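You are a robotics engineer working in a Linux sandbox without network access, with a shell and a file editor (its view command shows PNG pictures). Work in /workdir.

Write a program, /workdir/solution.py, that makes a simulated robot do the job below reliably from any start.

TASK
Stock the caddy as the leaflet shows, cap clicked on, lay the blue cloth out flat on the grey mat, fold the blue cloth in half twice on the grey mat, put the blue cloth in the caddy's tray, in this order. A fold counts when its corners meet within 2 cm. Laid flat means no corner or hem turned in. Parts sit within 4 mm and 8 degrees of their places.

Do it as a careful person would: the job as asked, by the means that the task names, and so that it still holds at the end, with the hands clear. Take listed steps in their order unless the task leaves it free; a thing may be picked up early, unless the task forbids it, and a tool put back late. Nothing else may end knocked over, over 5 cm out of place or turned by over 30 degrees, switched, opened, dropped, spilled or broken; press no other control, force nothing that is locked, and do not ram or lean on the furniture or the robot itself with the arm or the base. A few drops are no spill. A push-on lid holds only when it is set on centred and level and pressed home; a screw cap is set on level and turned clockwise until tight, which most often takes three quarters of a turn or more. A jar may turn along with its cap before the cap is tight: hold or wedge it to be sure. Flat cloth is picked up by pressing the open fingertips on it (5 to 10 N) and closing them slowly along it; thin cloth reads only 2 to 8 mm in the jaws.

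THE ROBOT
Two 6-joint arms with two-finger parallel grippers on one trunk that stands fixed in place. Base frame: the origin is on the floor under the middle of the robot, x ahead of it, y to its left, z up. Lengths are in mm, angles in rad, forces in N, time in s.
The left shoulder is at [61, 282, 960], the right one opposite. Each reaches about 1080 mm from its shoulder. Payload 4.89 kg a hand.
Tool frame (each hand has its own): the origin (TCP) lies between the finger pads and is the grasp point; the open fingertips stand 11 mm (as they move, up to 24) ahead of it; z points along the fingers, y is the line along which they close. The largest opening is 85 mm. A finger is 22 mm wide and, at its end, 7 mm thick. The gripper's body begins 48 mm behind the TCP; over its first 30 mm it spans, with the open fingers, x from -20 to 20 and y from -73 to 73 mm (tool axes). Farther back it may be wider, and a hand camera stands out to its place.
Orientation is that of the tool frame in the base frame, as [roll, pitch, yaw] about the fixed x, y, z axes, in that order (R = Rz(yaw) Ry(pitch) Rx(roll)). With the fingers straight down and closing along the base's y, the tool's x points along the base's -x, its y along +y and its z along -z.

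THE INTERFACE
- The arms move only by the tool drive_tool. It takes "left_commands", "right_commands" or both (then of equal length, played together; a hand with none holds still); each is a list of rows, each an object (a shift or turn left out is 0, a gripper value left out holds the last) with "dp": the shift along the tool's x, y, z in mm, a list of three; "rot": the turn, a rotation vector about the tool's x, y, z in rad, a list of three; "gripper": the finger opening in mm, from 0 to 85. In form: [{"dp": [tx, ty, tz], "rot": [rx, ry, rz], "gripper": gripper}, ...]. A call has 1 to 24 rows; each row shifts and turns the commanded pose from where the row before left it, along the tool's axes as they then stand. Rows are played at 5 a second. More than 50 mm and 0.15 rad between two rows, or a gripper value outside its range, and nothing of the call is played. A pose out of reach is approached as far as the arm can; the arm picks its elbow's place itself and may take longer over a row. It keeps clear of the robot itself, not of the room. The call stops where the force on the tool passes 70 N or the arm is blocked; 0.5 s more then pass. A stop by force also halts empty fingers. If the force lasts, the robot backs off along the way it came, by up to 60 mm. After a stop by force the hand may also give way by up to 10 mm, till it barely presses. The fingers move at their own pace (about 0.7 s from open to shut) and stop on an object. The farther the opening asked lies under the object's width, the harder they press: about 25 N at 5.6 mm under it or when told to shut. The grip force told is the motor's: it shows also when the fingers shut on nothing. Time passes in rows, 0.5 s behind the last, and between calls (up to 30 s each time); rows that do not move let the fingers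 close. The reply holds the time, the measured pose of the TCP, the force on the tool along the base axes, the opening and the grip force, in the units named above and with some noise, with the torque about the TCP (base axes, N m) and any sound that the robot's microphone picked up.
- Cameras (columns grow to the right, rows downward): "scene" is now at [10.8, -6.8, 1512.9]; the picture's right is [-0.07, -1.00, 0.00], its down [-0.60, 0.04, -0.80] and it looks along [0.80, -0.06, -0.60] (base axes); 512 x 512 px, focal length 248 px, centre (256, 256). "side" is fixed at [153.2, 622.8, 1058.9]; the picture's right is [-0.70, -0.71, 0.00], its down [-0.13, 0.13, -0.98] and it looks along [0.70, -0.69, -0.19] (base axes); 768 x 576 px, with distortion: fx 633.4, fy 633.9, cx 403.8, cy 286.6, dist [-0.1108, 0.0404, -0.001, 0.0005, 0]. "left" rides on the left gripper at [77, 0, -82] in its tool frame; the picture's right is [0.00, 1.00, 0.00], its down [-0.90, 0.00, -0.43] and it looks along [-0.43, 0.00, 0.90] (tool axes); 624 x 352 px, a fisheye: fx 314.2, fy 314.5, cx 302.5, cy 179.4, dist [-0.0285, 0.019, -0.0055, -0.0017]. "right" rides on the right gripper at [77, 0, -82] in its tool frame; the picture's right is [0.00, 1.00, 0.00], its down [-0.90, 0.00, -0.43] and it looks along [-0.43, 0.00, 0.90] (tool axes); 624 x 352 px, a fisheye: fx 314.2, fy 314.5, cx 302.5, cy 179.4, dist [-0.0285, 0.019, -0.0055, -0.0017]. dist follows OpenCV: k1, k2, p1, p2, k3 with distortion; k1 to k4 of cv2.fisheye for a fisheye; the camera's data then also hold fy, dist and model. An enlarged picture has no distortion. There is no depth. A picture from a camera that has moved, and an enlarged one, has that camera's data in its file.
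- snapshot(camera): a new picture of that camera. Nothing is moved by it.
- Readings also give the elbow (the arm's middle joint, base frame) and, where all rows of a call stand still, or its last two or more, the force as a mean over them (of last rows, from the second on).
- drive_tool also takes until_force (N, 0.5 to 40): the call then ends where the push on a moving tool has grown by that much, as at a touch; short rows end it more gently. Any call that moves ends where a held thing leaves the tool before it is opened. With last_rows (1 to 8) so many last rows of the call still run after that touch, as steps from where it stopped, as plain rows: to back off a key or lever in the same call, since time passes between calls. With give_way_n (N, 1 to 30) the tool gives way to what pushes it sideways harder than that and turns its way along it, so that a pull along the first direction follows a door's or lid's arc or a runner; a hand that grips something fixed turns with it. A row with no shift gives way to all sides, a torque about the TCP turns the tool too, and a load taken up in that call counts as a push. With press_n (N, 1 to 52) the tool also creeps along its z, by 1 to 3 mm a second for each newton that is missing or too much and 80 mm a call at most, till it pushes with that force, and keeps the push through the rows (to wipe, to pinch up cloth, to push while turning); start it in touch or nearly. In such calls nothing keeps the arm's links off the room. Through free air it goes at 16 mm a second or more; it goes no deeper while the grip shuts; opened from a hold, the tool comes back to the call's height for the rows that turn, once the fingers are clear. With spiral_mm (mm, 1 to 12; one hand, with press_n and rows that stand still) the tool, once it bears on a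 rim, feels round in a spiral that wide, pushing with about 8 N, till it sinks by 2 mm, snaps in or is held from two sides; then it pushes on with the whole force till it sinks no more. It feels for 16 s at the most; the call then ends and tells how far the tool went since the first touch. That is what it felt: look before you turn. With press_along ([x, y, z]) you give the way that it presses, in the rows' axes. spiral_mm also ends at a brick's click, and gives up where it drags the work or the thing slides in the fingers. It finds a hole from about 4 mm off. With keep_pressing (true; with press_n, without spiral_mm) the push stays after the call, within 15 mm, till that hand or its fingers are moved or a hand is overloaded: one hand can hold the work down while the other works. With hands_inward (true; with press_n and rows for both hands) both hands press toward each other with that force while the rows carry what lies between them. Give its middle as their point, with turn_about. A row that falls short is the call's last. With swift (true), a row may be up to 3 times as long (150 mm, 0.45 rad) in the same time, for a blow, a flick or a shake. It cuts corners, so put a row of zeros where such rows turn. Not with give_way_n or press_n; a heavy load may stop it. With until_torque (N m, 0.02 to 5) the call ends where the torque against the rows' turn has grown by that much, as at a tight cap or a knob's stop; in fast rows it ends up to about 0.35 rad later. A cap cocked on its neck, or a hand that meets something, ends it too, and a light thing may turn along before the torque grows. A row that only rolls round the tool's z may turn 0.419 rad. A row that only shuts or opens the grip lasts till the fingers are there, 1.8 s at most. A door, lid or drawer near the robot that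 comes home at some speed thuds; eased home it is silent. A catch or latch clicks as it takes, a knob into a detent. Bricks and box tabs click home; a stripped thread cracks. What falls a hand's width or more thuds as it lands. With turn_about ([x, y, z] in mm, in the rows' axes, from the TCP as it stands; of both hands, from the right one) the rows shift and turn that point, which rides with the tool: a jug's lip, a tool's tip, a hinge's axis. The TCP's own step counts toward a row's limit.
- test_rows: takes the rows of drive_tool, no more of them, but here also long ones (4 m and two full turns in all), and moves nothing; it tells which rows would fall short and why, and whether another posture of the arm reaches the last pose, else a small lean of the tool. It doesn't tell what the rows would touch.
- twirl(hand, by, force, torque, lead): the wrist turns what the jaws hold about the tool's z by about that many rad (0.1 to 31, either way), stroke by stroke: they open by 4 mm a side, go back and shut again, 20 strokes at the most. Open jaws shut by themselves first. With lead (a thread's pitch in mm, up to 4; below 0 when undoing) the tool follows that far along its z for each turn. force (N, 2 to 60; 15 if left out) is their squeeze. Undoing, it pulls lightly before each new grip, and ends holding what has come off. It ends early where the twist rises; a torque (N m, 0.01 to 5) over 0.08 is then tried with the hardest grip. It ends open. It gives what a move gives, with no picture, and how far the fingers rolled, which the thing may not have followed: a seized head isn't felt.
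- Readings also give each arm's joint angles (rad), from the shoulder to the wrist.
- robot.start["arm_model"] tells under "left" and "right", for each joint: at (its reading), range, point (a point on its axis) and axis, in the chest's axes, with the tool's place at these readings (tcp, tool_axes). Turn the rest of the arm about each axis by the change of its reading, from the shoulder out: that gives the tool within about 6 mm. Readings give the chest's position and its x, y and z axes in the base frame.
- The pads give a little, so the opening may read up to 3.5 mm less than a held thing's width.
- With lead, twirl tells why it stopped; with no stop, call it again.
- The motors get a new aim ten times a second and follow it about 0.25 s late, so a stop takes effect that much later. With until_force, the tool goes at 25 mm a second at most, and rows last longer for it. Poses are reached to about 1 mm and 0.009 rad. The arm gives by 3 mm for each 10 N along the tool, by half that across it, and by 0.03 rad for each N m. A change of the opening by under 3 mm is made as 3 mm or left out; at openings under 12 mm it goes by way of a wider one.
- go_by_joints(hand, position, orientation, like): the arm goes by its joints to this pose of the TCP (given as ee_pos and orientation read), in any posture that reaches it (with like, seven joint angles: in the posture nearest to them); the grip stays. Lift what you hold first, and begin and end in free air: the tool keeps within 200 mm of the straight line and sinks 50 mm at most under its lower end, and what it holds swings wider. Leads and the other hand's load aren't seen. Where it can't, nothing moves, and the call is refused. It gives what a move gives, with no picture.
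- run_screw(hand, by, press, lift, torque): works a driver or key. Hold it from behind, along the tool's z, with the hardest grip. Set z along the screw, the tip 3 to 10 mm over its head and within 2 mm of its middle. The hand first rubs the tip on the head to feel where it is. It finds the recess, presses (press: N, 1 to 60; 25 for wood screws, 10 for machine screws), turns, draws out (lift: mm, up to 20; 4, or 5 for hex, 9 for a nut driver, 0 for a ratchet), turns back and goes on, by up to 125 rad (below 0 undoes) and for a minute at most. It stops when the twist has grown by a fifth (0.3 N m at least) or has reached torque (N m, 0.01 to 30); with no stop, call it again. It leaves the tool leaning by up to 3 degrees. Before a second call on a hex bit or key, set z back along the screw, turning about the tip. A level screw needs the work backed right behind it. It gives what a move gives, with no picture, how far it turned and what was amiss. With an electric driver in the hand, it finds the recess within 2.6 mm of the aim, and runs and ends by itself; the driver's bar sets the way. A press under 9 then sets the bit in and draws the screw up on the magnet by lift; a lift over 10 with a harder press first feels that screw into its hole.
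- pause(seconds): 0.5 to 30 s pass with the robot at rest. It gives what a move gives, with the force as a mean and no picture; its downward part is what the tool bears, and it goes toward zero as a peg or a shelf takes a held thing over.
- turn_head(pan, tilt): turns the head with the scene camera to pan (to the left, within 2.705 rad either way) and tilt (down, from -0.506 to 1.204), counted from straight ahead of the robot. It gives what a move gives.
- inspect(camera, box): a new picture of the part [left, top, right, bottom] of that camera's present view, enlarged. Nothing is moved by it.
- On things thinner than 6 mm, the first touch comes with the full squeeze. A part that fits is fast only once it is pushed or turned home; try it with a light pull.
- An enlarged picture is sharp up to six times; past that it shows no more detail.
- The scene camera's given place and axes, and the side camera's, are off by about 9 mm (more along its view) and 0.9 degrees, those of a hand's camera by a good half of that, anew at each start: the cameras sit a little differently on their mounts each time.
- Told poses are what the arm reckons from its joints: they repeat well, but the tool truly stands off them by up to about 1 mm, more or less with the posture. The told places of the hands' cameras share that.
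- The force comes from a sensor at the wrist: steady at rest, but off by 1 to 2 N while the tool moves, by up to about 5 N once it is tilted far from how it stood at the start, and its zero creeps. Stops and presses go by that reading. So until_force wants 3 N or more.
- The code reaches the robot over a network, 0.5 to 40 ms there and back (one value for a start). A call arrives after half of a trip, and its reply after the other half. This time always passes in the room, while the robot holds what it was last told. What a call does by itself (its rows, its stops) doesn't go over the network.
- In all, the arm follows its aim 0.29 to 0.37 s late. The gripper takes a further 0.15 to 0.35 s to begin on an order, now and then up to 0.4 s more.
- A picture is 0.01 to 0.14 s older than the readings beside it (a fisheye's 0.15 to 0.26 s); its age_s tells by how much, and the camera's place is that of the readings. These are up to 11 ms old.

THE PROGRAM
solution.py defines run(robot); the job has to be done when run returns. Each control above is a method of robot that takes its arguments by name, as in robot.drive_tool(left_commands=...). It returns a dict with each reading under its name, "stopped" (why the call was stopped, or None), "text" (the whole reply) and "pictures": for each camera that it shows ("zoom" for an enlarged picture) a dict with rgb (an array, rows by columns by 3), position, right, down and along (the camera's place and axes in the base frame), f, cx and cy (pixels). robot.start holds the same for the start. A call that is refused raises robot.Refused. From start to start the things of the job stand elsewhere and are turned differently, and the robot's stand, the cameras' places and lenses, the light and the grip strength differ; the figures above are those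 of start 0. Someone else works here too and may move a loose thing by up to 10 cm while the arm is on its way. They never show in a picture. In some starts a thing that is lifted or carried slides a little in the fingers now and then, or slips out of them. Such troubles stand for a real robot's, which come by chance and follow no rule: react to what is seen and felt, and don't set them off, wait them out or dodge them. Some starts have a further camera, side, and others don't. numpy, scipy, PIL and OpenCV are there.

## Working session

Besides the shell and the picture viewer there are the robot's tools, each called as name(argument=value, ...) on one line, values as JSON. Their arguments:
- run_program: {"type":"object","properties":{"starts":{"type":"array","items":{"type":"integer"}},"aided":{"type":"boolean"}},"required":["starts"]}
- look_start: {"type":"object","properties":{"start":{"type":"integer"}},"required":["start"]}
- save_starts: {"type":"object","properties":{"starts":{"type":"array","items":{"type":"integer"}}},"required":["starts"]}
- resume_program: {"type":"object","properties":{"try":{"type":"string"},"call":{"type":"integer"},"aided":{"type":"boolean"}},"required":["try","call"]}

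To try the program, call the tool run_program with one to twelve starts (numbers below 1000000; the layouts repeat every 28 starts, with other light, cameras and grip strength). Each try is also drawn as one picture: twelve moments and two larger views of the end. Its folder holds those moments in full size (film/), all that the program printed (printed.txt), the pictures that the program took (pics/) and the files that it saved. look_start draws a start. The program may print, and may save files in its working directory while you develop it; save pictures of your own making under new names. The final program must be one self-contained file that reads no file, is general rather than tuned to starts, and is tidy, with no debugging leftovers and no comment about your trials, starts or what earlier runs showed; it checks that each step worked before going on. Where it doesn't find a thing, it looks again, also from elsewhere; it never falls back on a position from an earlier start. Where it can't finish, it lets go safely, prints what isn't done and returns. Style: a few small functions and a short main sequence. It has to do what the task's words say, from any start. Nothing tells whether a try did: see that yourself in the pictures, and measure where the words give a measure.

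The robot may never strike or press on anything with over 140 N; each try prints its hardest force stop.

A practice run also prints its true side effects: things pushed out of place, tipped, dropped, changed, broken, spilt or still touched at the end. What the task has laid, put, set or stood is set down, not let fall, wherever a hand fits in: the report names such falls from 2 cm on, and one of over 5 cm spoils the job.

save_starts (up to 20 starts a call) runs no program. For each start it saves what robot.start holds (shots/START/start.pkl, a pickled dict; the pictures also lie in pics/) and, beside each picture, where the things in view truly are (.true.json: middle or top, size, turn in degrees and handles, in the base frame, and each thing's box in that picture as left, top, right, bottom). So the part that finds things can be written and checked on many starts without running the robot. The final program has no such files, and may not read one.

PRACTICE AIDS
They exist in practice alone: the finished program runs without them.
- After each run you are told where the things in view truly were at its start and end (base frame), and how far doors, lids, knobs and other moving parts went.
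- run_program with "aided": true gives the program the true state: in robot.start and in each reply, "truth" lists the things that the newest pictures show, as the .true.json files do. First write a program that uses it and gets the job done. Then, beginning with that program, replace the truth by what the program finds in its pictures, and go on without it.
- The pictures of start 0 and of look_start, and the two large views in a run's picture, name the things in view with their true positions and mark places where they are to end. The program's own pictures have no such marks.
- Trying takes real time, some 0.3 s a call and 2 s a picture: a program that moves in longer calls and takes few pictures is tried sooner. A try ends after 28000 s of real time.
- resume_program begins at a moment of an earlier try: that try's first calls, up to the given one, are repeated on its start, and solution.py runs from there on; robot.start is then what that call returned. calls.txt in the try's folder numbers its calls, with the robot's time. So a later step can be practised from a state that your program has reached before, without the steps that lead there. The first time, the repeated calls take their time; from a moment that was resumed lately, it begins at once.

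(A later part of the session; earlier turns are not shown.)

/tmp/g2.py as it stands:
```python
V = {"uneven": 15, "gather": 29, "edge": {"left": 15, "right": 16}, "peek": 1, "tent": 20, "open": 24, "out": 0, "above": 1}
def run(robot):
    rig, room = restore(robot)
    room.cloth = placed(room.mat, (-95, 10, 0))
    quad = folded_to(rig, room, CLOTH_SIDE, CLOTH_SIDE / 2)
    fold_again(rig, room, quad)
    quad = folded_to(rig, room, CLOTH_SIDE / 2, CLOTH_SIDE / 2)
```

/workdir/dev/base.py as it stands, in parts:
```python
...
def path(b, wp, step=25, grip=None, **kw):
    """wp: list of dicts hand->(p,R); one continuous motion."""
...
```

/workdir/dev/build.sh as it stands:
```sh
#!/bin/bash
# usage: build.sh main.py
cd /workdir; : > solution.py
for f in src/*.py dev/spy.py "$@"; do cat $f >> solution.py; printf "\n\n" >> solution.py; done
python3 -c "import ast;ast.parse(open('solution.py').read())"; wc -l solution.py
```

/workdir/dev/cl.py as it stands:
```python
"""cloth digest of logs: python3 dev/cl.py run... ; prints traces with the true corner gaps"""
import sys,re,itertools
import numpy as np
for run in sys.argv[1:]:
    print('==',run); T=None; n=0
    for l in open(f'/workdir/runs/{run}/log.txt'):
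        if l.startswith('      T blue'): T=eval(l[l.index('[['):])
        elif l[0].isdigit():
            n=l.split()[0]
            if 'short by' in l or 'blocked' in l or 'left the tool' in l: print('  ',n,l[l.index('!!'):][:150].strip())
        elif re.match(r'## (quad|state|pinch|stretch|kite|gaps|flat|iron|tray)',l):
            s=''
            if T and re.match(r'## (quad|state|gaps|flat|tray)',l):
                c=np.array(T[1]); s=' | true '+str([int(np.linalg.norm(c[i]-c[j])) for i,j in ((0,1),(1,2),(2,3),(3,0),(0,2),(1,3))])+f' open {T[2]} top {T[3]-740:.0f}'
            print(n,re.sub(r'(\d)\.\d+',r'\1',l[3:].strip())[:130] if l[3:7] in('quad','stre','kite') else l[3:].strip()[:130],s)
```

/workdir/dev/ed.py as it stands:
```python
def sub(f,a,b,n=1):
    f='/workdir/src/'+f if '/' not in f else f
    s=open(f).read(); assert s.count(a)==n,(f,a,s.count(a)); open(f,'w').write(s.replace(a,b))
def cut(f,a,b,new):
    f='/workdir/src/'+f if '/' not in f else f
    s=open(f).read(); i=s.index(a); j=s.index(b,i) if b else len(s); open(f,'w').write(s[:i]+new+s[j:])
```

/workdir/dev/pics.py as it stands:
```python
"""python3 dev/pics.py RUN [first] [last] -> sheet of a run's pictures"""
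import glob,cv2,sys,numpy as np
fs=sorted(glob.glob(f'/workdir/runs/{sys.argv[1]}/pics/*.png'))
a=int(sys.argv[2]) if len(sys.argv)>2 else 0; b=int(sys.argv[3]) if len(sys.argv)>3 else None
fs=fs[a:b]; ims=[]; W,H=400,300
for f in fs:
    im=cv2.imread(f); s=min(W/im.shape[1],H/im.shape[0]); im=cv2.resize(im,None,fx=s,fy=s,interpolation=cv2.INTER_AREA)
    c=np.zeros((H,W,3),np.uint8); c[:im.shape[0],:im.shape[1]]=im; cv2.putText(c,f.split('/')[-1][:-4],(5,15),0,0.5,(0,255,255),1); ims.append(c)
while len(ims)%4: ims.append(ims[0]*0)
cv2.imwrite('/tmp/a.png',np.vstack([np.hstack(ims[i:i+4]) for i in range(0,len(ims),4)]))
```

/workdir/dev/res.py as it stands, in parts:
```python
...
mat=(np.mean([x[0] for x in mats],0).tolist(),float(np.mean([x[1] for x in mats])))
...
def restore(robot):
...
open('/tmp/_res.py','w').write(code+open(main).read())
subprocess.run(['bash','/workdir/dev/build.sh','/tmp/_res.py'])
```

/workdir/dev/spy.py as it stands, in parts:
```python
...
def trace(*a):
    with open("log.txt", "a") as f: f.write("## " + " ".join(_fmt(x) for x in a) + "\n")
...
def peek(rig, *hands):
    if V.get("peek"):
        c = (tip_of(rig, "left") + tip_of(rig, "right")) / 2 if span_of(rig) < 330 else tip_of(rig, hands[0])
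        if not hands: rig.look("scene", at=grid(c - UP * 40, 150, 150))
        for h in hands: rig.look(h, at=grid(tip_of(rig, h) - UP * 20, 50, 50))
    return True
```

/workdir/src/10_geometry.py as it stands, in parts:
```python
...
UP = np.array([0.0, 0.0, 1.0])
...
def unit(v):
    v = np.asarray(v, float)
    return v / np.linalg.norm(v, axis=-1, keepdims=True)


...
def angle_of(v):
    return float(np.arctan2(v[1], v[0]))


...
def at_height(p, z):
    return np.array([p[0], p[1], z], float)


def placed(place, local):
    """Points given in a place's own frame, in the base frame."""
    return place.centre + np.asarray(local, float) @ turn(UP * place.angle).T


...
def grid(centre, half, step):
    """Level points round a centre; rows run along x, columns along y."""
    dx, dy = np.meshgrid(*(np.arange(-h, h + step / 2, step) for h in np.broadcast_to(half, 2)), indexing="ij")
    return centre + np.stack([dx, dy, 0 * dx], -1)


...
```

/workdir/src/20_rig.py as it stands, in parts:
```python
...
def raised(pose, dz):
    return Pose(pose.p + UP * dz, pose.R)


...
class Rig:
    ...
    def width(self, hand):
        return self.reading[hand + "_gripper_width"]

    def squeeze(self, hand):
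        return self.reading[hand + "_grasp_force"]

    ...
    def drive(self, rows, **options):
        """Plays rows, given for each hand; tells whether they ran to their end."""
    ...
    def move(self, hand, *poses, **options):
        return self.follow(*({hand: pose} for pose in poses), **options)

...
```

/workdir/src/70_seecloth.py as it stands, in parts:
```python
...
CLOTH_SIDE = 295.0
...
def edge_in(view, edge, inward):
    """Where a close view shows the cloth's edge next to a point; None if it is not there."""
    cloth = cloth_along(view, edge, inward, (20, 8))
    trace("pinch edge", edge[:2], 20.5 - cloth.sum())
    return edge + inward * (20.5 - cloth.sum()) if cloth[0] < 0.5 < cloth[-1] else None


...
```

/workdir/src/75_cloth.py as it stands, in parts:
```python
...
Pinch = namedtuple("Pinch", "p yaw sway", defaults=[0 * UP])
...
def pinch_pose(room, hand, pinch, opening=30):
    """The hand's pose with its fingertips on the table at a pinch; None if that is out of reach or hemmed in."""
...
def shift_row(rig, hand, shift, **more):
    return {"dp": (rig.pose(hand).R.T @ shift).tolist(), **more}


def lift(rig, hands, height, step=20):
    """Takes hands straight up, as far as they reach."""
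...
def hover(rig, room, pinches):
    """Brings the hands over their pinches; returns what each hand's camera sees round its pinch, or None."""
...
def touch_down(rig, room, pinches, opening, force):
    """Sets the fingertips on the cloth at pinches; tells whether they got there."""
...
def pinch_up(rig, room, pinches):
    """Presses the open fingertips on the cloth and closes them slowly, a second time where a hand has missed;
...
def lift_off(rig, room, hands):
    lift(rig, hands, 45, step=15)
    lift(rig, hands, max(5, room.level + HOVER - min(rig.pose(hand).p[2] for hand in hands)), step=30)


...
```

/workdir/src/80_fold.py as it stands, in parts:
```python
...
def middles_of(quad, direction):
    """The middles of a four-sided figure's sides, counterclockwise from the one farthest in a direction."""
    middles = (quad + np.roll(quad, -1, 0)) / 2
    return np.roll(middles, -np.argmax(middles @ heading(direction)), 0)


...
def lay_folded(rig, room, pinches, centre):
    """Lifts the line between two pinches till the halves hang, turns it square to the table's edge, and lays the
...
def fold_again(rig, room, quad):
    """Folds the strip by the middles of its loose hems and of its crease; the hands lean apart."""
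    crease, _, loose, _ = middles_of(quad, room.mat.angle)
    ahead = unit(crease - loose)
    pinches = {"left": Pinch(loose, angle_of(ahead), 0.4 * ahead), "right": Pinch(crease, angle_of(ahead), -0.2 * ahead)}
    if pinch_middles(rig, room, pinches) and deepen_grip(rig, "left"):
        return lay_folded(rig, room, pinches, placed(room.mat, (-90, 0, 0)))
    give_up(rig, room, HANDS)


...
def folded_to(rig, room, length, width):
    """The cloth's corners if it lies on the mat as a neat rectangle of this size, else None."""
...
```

resume_program(try="048_start16", call=113, aided=true)

```text
start 16: the program ran to its end; ended at 315 s after 36 calls; force stops 0; side effects: none; picture: runs/052_start16/film.png
truly, at the start (base frame, mm): screen cleaner middle [837.0, 293.0, 786.0], turned -98.0 degrees; dust blower middle [898.0, 281.0, 796.0], turned -104.0 degrees; lens brush middle [944.0, 192.0, 787.0], turned -86.0 degrees; swab tube middle [871.0, 369.0, 781.0], turned -53.0 degrees; sprayer cap middle [862.0, 179.0, 753.0], turned -121.0 degrees; blue cloth middle [756.0, 256.0, 757.0], its own corners [[801.0, 354.0, 741.0], [755.0, 279.0, 741.0], [644.0, 172.0, 741.0], [820.0, 243.0, 741.0]], 21% lying open; grey mat top [825.0, -50.0, 740.0], turned -90.0 degrees; caddy's tray top [775.0, -372.0, 744.0], turned -90.0 degrees; screen care caddy middle [800.0, -372.0, 753.0], turned -90.0 degrees
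truly, at the end (base frame, mm): screen cleaner middle [837.0, 293.0, 786.0], turned -98.0 degrees; dust blower middle [898.0, 281.0, 796.0], turned -104.0 degrees; lens brush middle [944.0, 192.0, 787.0], turned -86.0 degrees; swab tube middle [871.0, 369.0, 781.0], turned -53.0 degrees; sprayer cap middle [862.0, 179.0, 753.0], turned -121.0 degrees; blue cloth middle [747.0, -42.0, 744.0], its own corners [[685.0, 43.0, 743.0], [673.0, 23.0, 744.0], [674.0, 27.0, 743.0], [697.0, 38.0, 741.0]], 27% lying open; grey mat top [825.0, -50.0, 740.0], turned -90.0 degrees; caddy's tray top [775.0, -372.0, 744.0], turned -90.0 degrees; screen care caddy middle [800.0, -372.0, 753.0], turned -90.0 degrees
```

```bash
cd /workdir; r=$(ls runs | tail -1); python3 dev/cl.py $r | cut -c1-170; python3 dev/pics.py $r 7
```

```text
== 052_start16
1 gaps 1.071 [153.62 299.45 155.52 301.96] [1.33 2.46 2.73 4.63] 
5 pinch edge [663.76 -38.93] -1.500 
5 pinch edge [818.33 -40.18] 8.500 
11 pinch {'left': (1.9, 42.7), 'right': (3.2, 43.1)} 
12 pinch uneven left [680.1  -39.07] 137.097 146.129 9.032 
13 pinch uneven right [792.61 -39.89] 137.097 141.419 4.323 
20 pinch deep 3.200 42.800 
33 gaps 1.136 [155.27 148.66 175.4  155.31] [ 6.5   2.53  3.5  14.65]  | true [23, 4, 25, 13, 19, 28] open 0.27 top 27
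```

View /tmp/a.png

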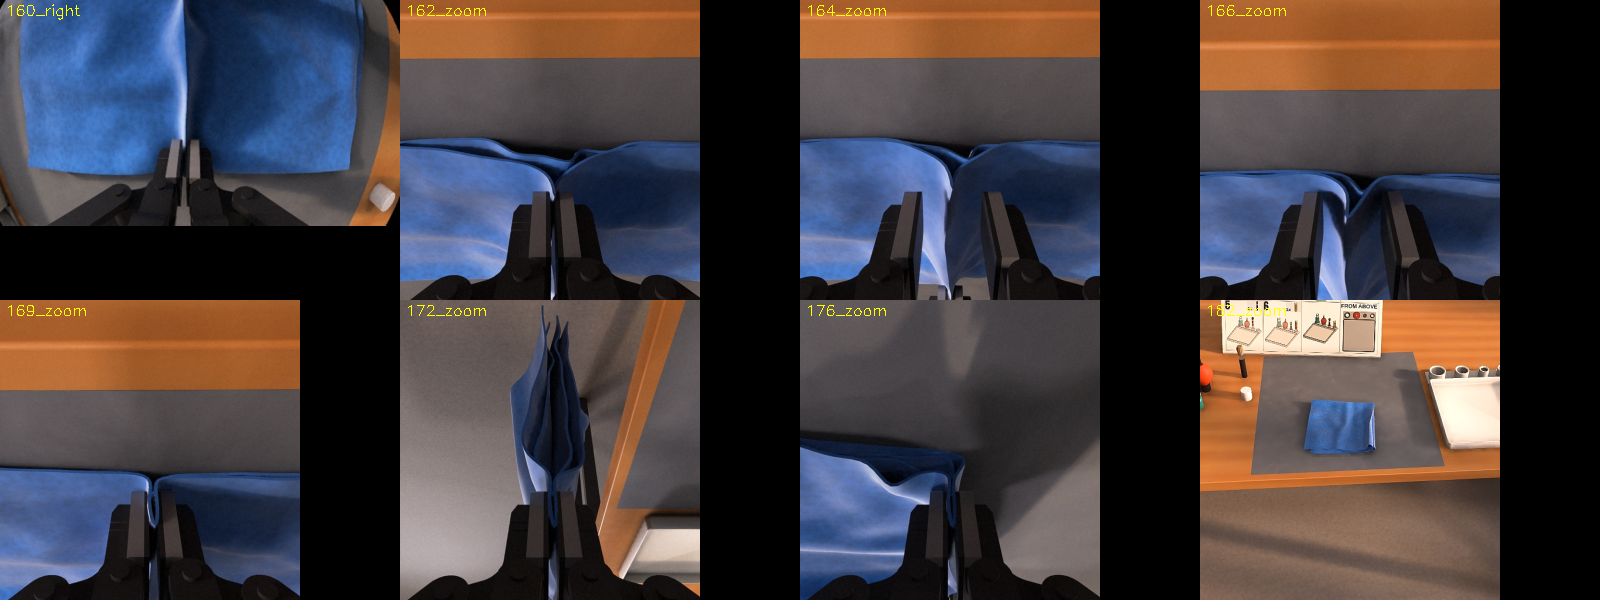

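```bash
cd /workdir; cat > /tmp/g3.py <<'E'
V = {"uneven": 15, "gather": 29, "peek": 1}
def run(robot):
    rig, room = restore(robot)
    room.cloth = placed(room.mat, (-95, 10, 0))
    quad = folded_to(rig, room, CLOTH_SIDE, CLOTH_SIDE / 2)
    crease, _, loose, _ = middles_of(quad, room.mat.angle)
    ahead = unit(crease - loose); angle = angle_of(ahead)
    P = {"left": Pinch(loose + 14 * ahead, angle, 0.4 * ahead), "right": Pinch(crease - 16 * ahead, angle, -0.2 * ahead)}
    views = hover(rig, room, P)
    for h, e, s in (("left", loose, 1), ("right", crease, -1)):
        P[h] = P[h]._replace(p=P[h].p + edge_in(views[h], e, s * ahead) - e)
    pinch_up(rig, room, {"right": P["right"]})
    low = pinch_pose(room, "left", P["left"], 40)
    rig.move("left", raised(low, 45), grip=40, exact=True)
    def look():
        rig.drive({"left": [{}]})
        rig.look("left", at=grid(at_height(P["left"].p, 750), 50, 70))
    look()
    for dz in (12, 12, 12):
        lift(rig, ["right"], dz, step=6); look()
    rig.move("left", raised(low, 3), step=8); look()
    rig.drive({"left": [{"gripper": float(g)} for g in (34, 28, 22, 16, 10, 4, 0, 0, 0, 0, 0)]}); look()
    trace("pinch", rig.width("left"), rig.squeeze("left"))
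    lay_folded(rig, room, P, placed(room.mat, (-90, 0, 0)))
    quad = folded_to(rig, room, CLOTH_SIDE / 2, CLOTH_SIDE / 2)
E
python3 dev/res.py 048_start16 /tmp/g3.py
```

```text
1711 solution.py
```

resume_program(try="048_start16", call=113, aided=true)

```text
start 16: the program ran to its end; ended at 329 s after 45 calls; force stops 0; side effects: none; picture: runs/053_start16/film.png
truly, at the start (base frame, mm): screen cleaner middle [837.0, 293.0, 786.0], turned -98.0 degrees; dust blower middle [898.0, 281.0, 796.0], turned -104.0 degrees; lens brush middle [944.0, 192.0, 787.0], turned -86.0 degrees; swab tube middle [871.0, 369.0, 781.0], turned -53.0 degrees; sprayer cap middle [862.0, 179.0, 753.0], turned -121.0 degrees; blue cloth middle [756.0, 256.0, 757.0], its own corners [[801.0, 354.0, 741.0], [755.0, 279.0, 741.0], [644.0, 172.0, 741.0], [820.0, 243.0, 741.0]], 21% lying open; grey mat top [825.0, -50.0, 740.0], turned -90.0 degrees; caddy's tray top [775.0, -372.0, 744.0], turned -90.0 degrees; screen care caddy middle [800.0, -372.0, 753.0], turned -90.0 degrees
truly, at the end (base frame, mm): screen cleaner middle [837.0, 293.0, 786.0], turned -98.0 degrees; dust blower middle [898.0, 281.0, 796.0], turned -104.0 degrees; lens brush middle [944.0, 192.0, 787.0], turned -86.0 degrees; swab tube middle [871.0, 369.0, 781.0], turned -53.0 degrees; sprayer cap middle [862.0, 179.0, 753.0], turned -121.0 degrees; blue cloth middle [731.0, -70.0, 749.0], its own corners [[653.0, -1.0, 741.0], [632.0, -63.0, 741.0], [630.0, -75.0, 743.0], [695.0, 29.0, 741.0]], 30% lying open; grey mat top [825.0, -50.0, 740.0], turned -90.0 degrees; caddy's tray top [775.0, -372.0, 744.0], turned -90.0 degrees; screen care caddy middle [800.0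, -372.0, 753.0], turned -90.0 degrees
```

```bash
cd /workdir; r=$(ls runs | tail -1); python3 dev/cl.py $r | cut -c1-170; python3 dev/pics.py $r 6 14
```

```text
== 053_start16
1 gaps 1.071 [153.62 299.45 155.52 301.96] [1.33 2.46 2.73 4.63] 
5 pinch edge [663.76 -38.93] -1.500 
5 pinch edge [818.33 -40.18] 7.500 
11 pinch {'right': (4.8, 4.8)} 
30 pinch 1.900 42.700 
42 gaps 1.276 [186.17 178.27 139.18 167.97] [20.99 22.95  8.27  5.71]  | true [65, 12, 122, 51, 77, 111] open 0.3 top 27
```

View /tmp/a.png

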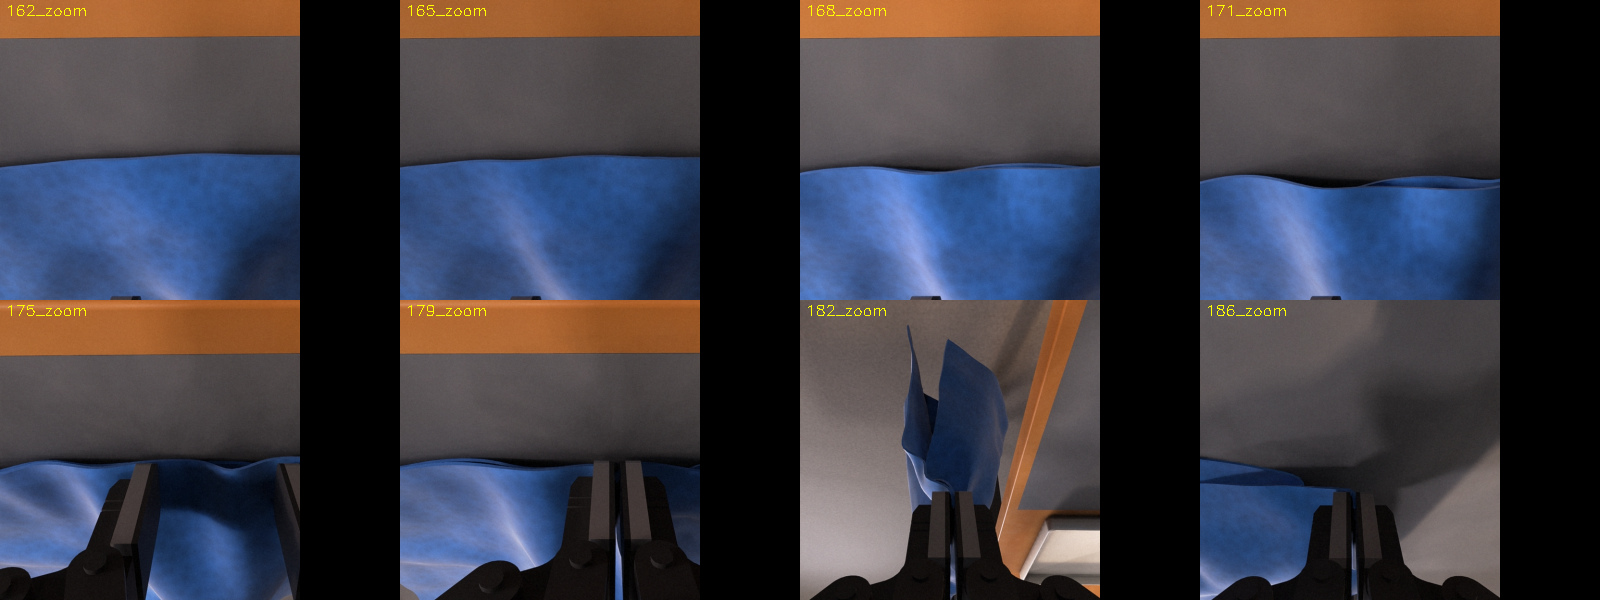

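```bash
cd /workdir; cat > /tmp/e.py <<'E'
import sys; sys.path.insert(0,'/workdir/dev')
from ed import *
f='80_fold.py'
sub(f,'''    pinches = {"left": Pinch(loose, angle_of(ahead), 0.4 * ahead),''','''    top = {"right": Pinch(crease - 45 * ahead, angle_of(ahead))}
    if hover(rig, room, top) and touch_down(rig, room, top, 30, 4):
        rig.drive({"right": [shift_row(rig, "right", V["drag"] / 5 * ahead)] * 5 + [{}] * 2}, press_n=4)
    lift_off(rig, room, ["right"])
    pinches = {"left": Pinch(loose, angle_of(ahead), 0.4 * ahead),''')
E
python3 /tmp/e.py; sed -i 's/"peek": 1/"peek": 1, "drag": 11/; s/"left": 15/"left": 13.5/' /tmp/g2.py; python3 dev/res.py 048_start16 /tmp/g2.py
```

```text
1697 solution.py
```

resume_program(try="048_start16", call=113, aided=true)

```text
start 16: the program ran to its end; ended at 335 s after 46 calls; force stops 0; side effects: none; picture: runs/054_start16/film.png
truly, at the start (base frame, mm): screen cleaner middle [837.0, 293.0, 786.0], turned -98.0 degrees; dust blower middle [898.0, 281.0, 796.0], turned -104.0 degrees; lens brush middle [944.0, 192.0, 787.0], turned -86.0 degrees; swab tube middle [871.0, 369.0, 781.0], turned -53.0 degrees; sprayer cap middle [862.0, 179.0, 753.0], turned -121.0 degrees; blue cloth middle [756.0, 256.0, 757.0], its own corners [[801.0, 354.0, 741.0], [755.0, 279.0, 741.0], [644.0, 172.0, 741.0], [820.0, 243.0, 741.0]], 21% lying open; grey mat top [825.0, -50.0, 740.0], turned -90.0 degrees; caddy's tray top [775.0, -372.0, 744.0], turned -90.0 degrees; screen care caddy middle [800.0, -372.0, 753.0], turned -90.0 degrees
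truly, at the end (base frame, mm): screen cleaner middle [837.0, 293.0, 786.0], turned -98.0 degrees; dust blower middle [898.0, 281.0, 796.0], turned -104.0 degrees; lens brush middle [944.0, 192.0, 787.0], turned -86.0 degrees; swab tube middle [871.0, 369.0, 781.0], turned -53.0 degrees; sprayer cap middle [862.0, 179.0, 753.0], turned -121.0 degrees; blue cloth middle [739.0, -59.0, 746.0], its own corners [[687.0, 39.0, 741.0], [636.0, -52.0, 747.0], [633.0, -49.0, 743.0], [699.0, 36.0, 741.0]], 30% lying open; grey mat top [825.0, -50.0, 740.0], turned -90.0 degrees; caddy's tray top [775.0, -372.0, 744.0], turned -90.0 degrees; screen care caddy middle [800.0, -372.0, 753.0], turned -90.0 degrees
```

```bash
cd /workdir; r=$(ls runs | tail -1); python3 dev/cl.py $r | cut -c1-170; grep 'T blue' runs/$r/log.txt | cut -c40-170 | sed -n '1,4p'; python3 dev/pics.py $r 5 17
```

```text
== 054_start16
1 gaps 1.071 [153.62 299.45 155.52 301.96] [1.33 2.46 2.73 4.63] 
15 pinch edge [663.76 -38.93] 7.500 
15 pinch edge [818.33 -40.18] -1.500 
21 pinch {'left': (3.2, 43.0), 'right': (3.2, 43.0)} 
22 pinch uneven left [686.7  -39.26] 137.355 136.613 -0.742 
23 pinch uneven right [802.31 -40.88] 137.000 141.258 4.258 
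30 pinch deep 8.800 16.200 
43 gaps 1.269 [205.13 145.22 152.52 193.91] [51.21  6.46  3.08 19.98]  | true [104, 5, 107, 12, 103, 108] open 0.3 top 31
0], [[663.0, -191.0, 742.0], [667.0, -184.0, 741.0], [668.0, 112.0, 741.0], [664.0, 102.0, 745.0]], 0.51, 752.0]
0], [[663.0, -191.0, 742.0], [667.0, -184.0, 741.0], [668.0, 112.0, 741.0], [664.0, 102.0, 745.0]], 0.51, 752.0]
0], [[669.0, -188.0, 742.0], [674.0, -181.0, 741.0], [673.0, 109.0, 741.0], [670.0, 99.0, 745.0]], 0.51, 751.0]
0], [[669.0, -188.0, 742.0], [674.0, -181.0, 741.0], [673.0, 109.0, 741.0], [670.0, 99.0, 745.0]], 0.51, 751.0]
```

View /tmp/a.png

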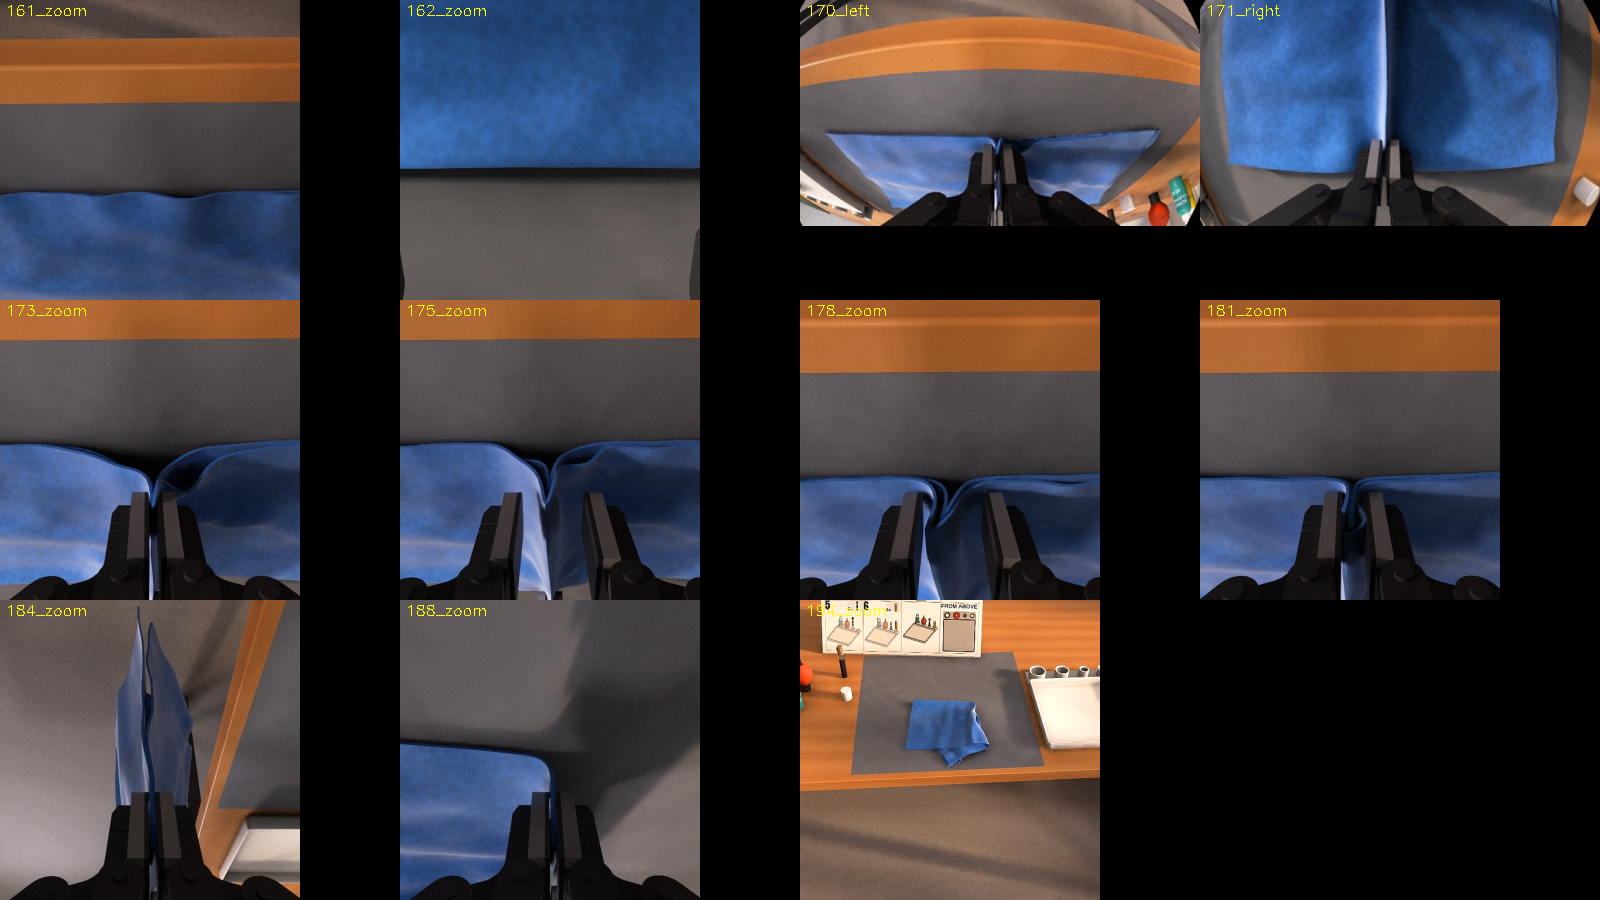

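```bash
cd /workdir; cat > /tmp/g3.py <<'E'
V = {"uneven": 15, "gather": 29, "peek": 1}
def run(robot):
    rig, room = restore(robot)
    room.cloth = placed(room.mat, (-95, 10, 0))
    quad = folded_to(rig, room, CLOTH_SIDE, CLOTH_SIDE / 2)
    crease, _, loose, _ = middles_of(quad, room.mat.angle)
    ahead = unit(crease - loose); angle = angle_of(ahead); aside = np.cross(UP, ahead)
    for dy, opening, force, inset in ((0, 46, 7, 17), (100, 30, 16, 17), (-100, 46, 16, 17), (50, 60, 7, 17), (-50, 36, 7, 17), (0, 30, 7, 17)):
        P = {"left": Pinch(loose + dy * aside, angle, 0.4 * ahead)}
        views = hover(rig, room, P)
        P["left"] = P["left"]._replace(p=edge_in(views["left"], P["left"].p, ahead) + inset * ahead)
        touch_down(rig, room, P, opening, force)
        rig.drive({"left": [{"gripper": float(g)} for g in (*range(opening - 6, 4, -6), 0, 0)]}, press_n=force)
        rig.drive({"left": [{}] * 6}, press_n=2)
        trace("pinch", dy, opening, force, rig.width("left"), rig.squeeze("left"))
        lift(rig, ["left"], 12, step=6); peek(rig, "left"); lift(rig, ["left"], -12, step=6)
        rig.drive({"left": [{}] * 5}, press_n=5)
        rig.drive({"left": [{"gripper": float(g)} for g in (*range(12, opening + 8, 6), opening + 6, opening + 6)]}, press_n=5)
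        lift_off(rig, room, ["left"])
E
python3 dev/res.py 048_start16 /tmp/g3.py
```

```text
1709 solution.py
```

resume_program(try="048_start16", call=113, aided=true)

```text
start 16: the program ran to its end; ended at 406 s after 98 calls; force stops 0; side effects: none; picture: runs/055_start16/film.png
truly, at the start (base frame, mm): screen cleaner middle [837.0, 293.0, 786.0], turned -98.0 degrees; dust blower middle [898.0, 281.0, 796.0], turned -104.0 degrees; lens brush middle [944.0, 192.0, 787.0], turned -86.0 degrees; swab tube middle [871.0, 369.0, 781.0], turned -53.0 degrees; sprayer cap middle [862.0, 179.0, 753.0], turned -121.0 degrees; blue cloth middle [756.0, 256.0, 757.0], its own corners [[801.0, 354.0, 741.0], [755.0, 279.0, 741.0], [644.0, 172.0, 741.0], [820.0, 243.0, 741.0]], 21% lying open; grey mat top [825.0, -50.0, 740.0], turned -90.0 degrees; caddy's tray top [775.0, -372.0, 744.0], turned -90.0 degrees; screen care caddy middle [800.0, -372.0, 753.0], turned -90.0 degrees
truly, at the end (base frame, mm): screen cleaner middle [837.0, 293.0, 786.0], turned -98.0 degrees; dust blower middle [898.0, 281.0, 796.0], turned -104.0 degrees; lens brush middle [944.0, 192.0, 787.0], turned -86.0 degrees; swab tube middle [871.0, 369.0, 781.0], turned -53.0 degrees; sprayer cap middle [862.0, 179.0, 753.0], turned -121.0 degrees; blue cloth middle [718.0, -38.0, 745.0], its own corners [[632.0, -157.0, 742.0], [643.0, -160.0, 741.0], [642.0, 88.0, 741.0], [639.0, 75.0, 747.0]], 46% lying open; grey mat top [825.0, -50.0, 740.0], turned -90.0 degrees; caddy's tray top [775.0, -372.0, 744.0], turned -90.0 degrees; screen care caddy middle [800.0, -372.0, 753.0], turned -90.0 degrees
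```

```bash
cd /workdir; r=$(ls runs | tail -1); python3 dev/cl.py $r | cut -c1-170 | grep -v edge; python3 dev/pics.py $r 4
```

```text
== 055_start16
1 gaps 1.071 [153.62 299.45 155.52 301.96] [1.33 2.46 2.73 4.63] 
9 pinch 0 46 7 6.700 36.300 
25 pinch 100 30 16 4.800 5.000 
41 pinch -100 46 16 3.500 42.900 
56 pinch 50 60 7 4.000 42.600 
72 pinch -50 36 7 2.900 43.000 
88 pinch 0 30 7 3.200 42.800 
```

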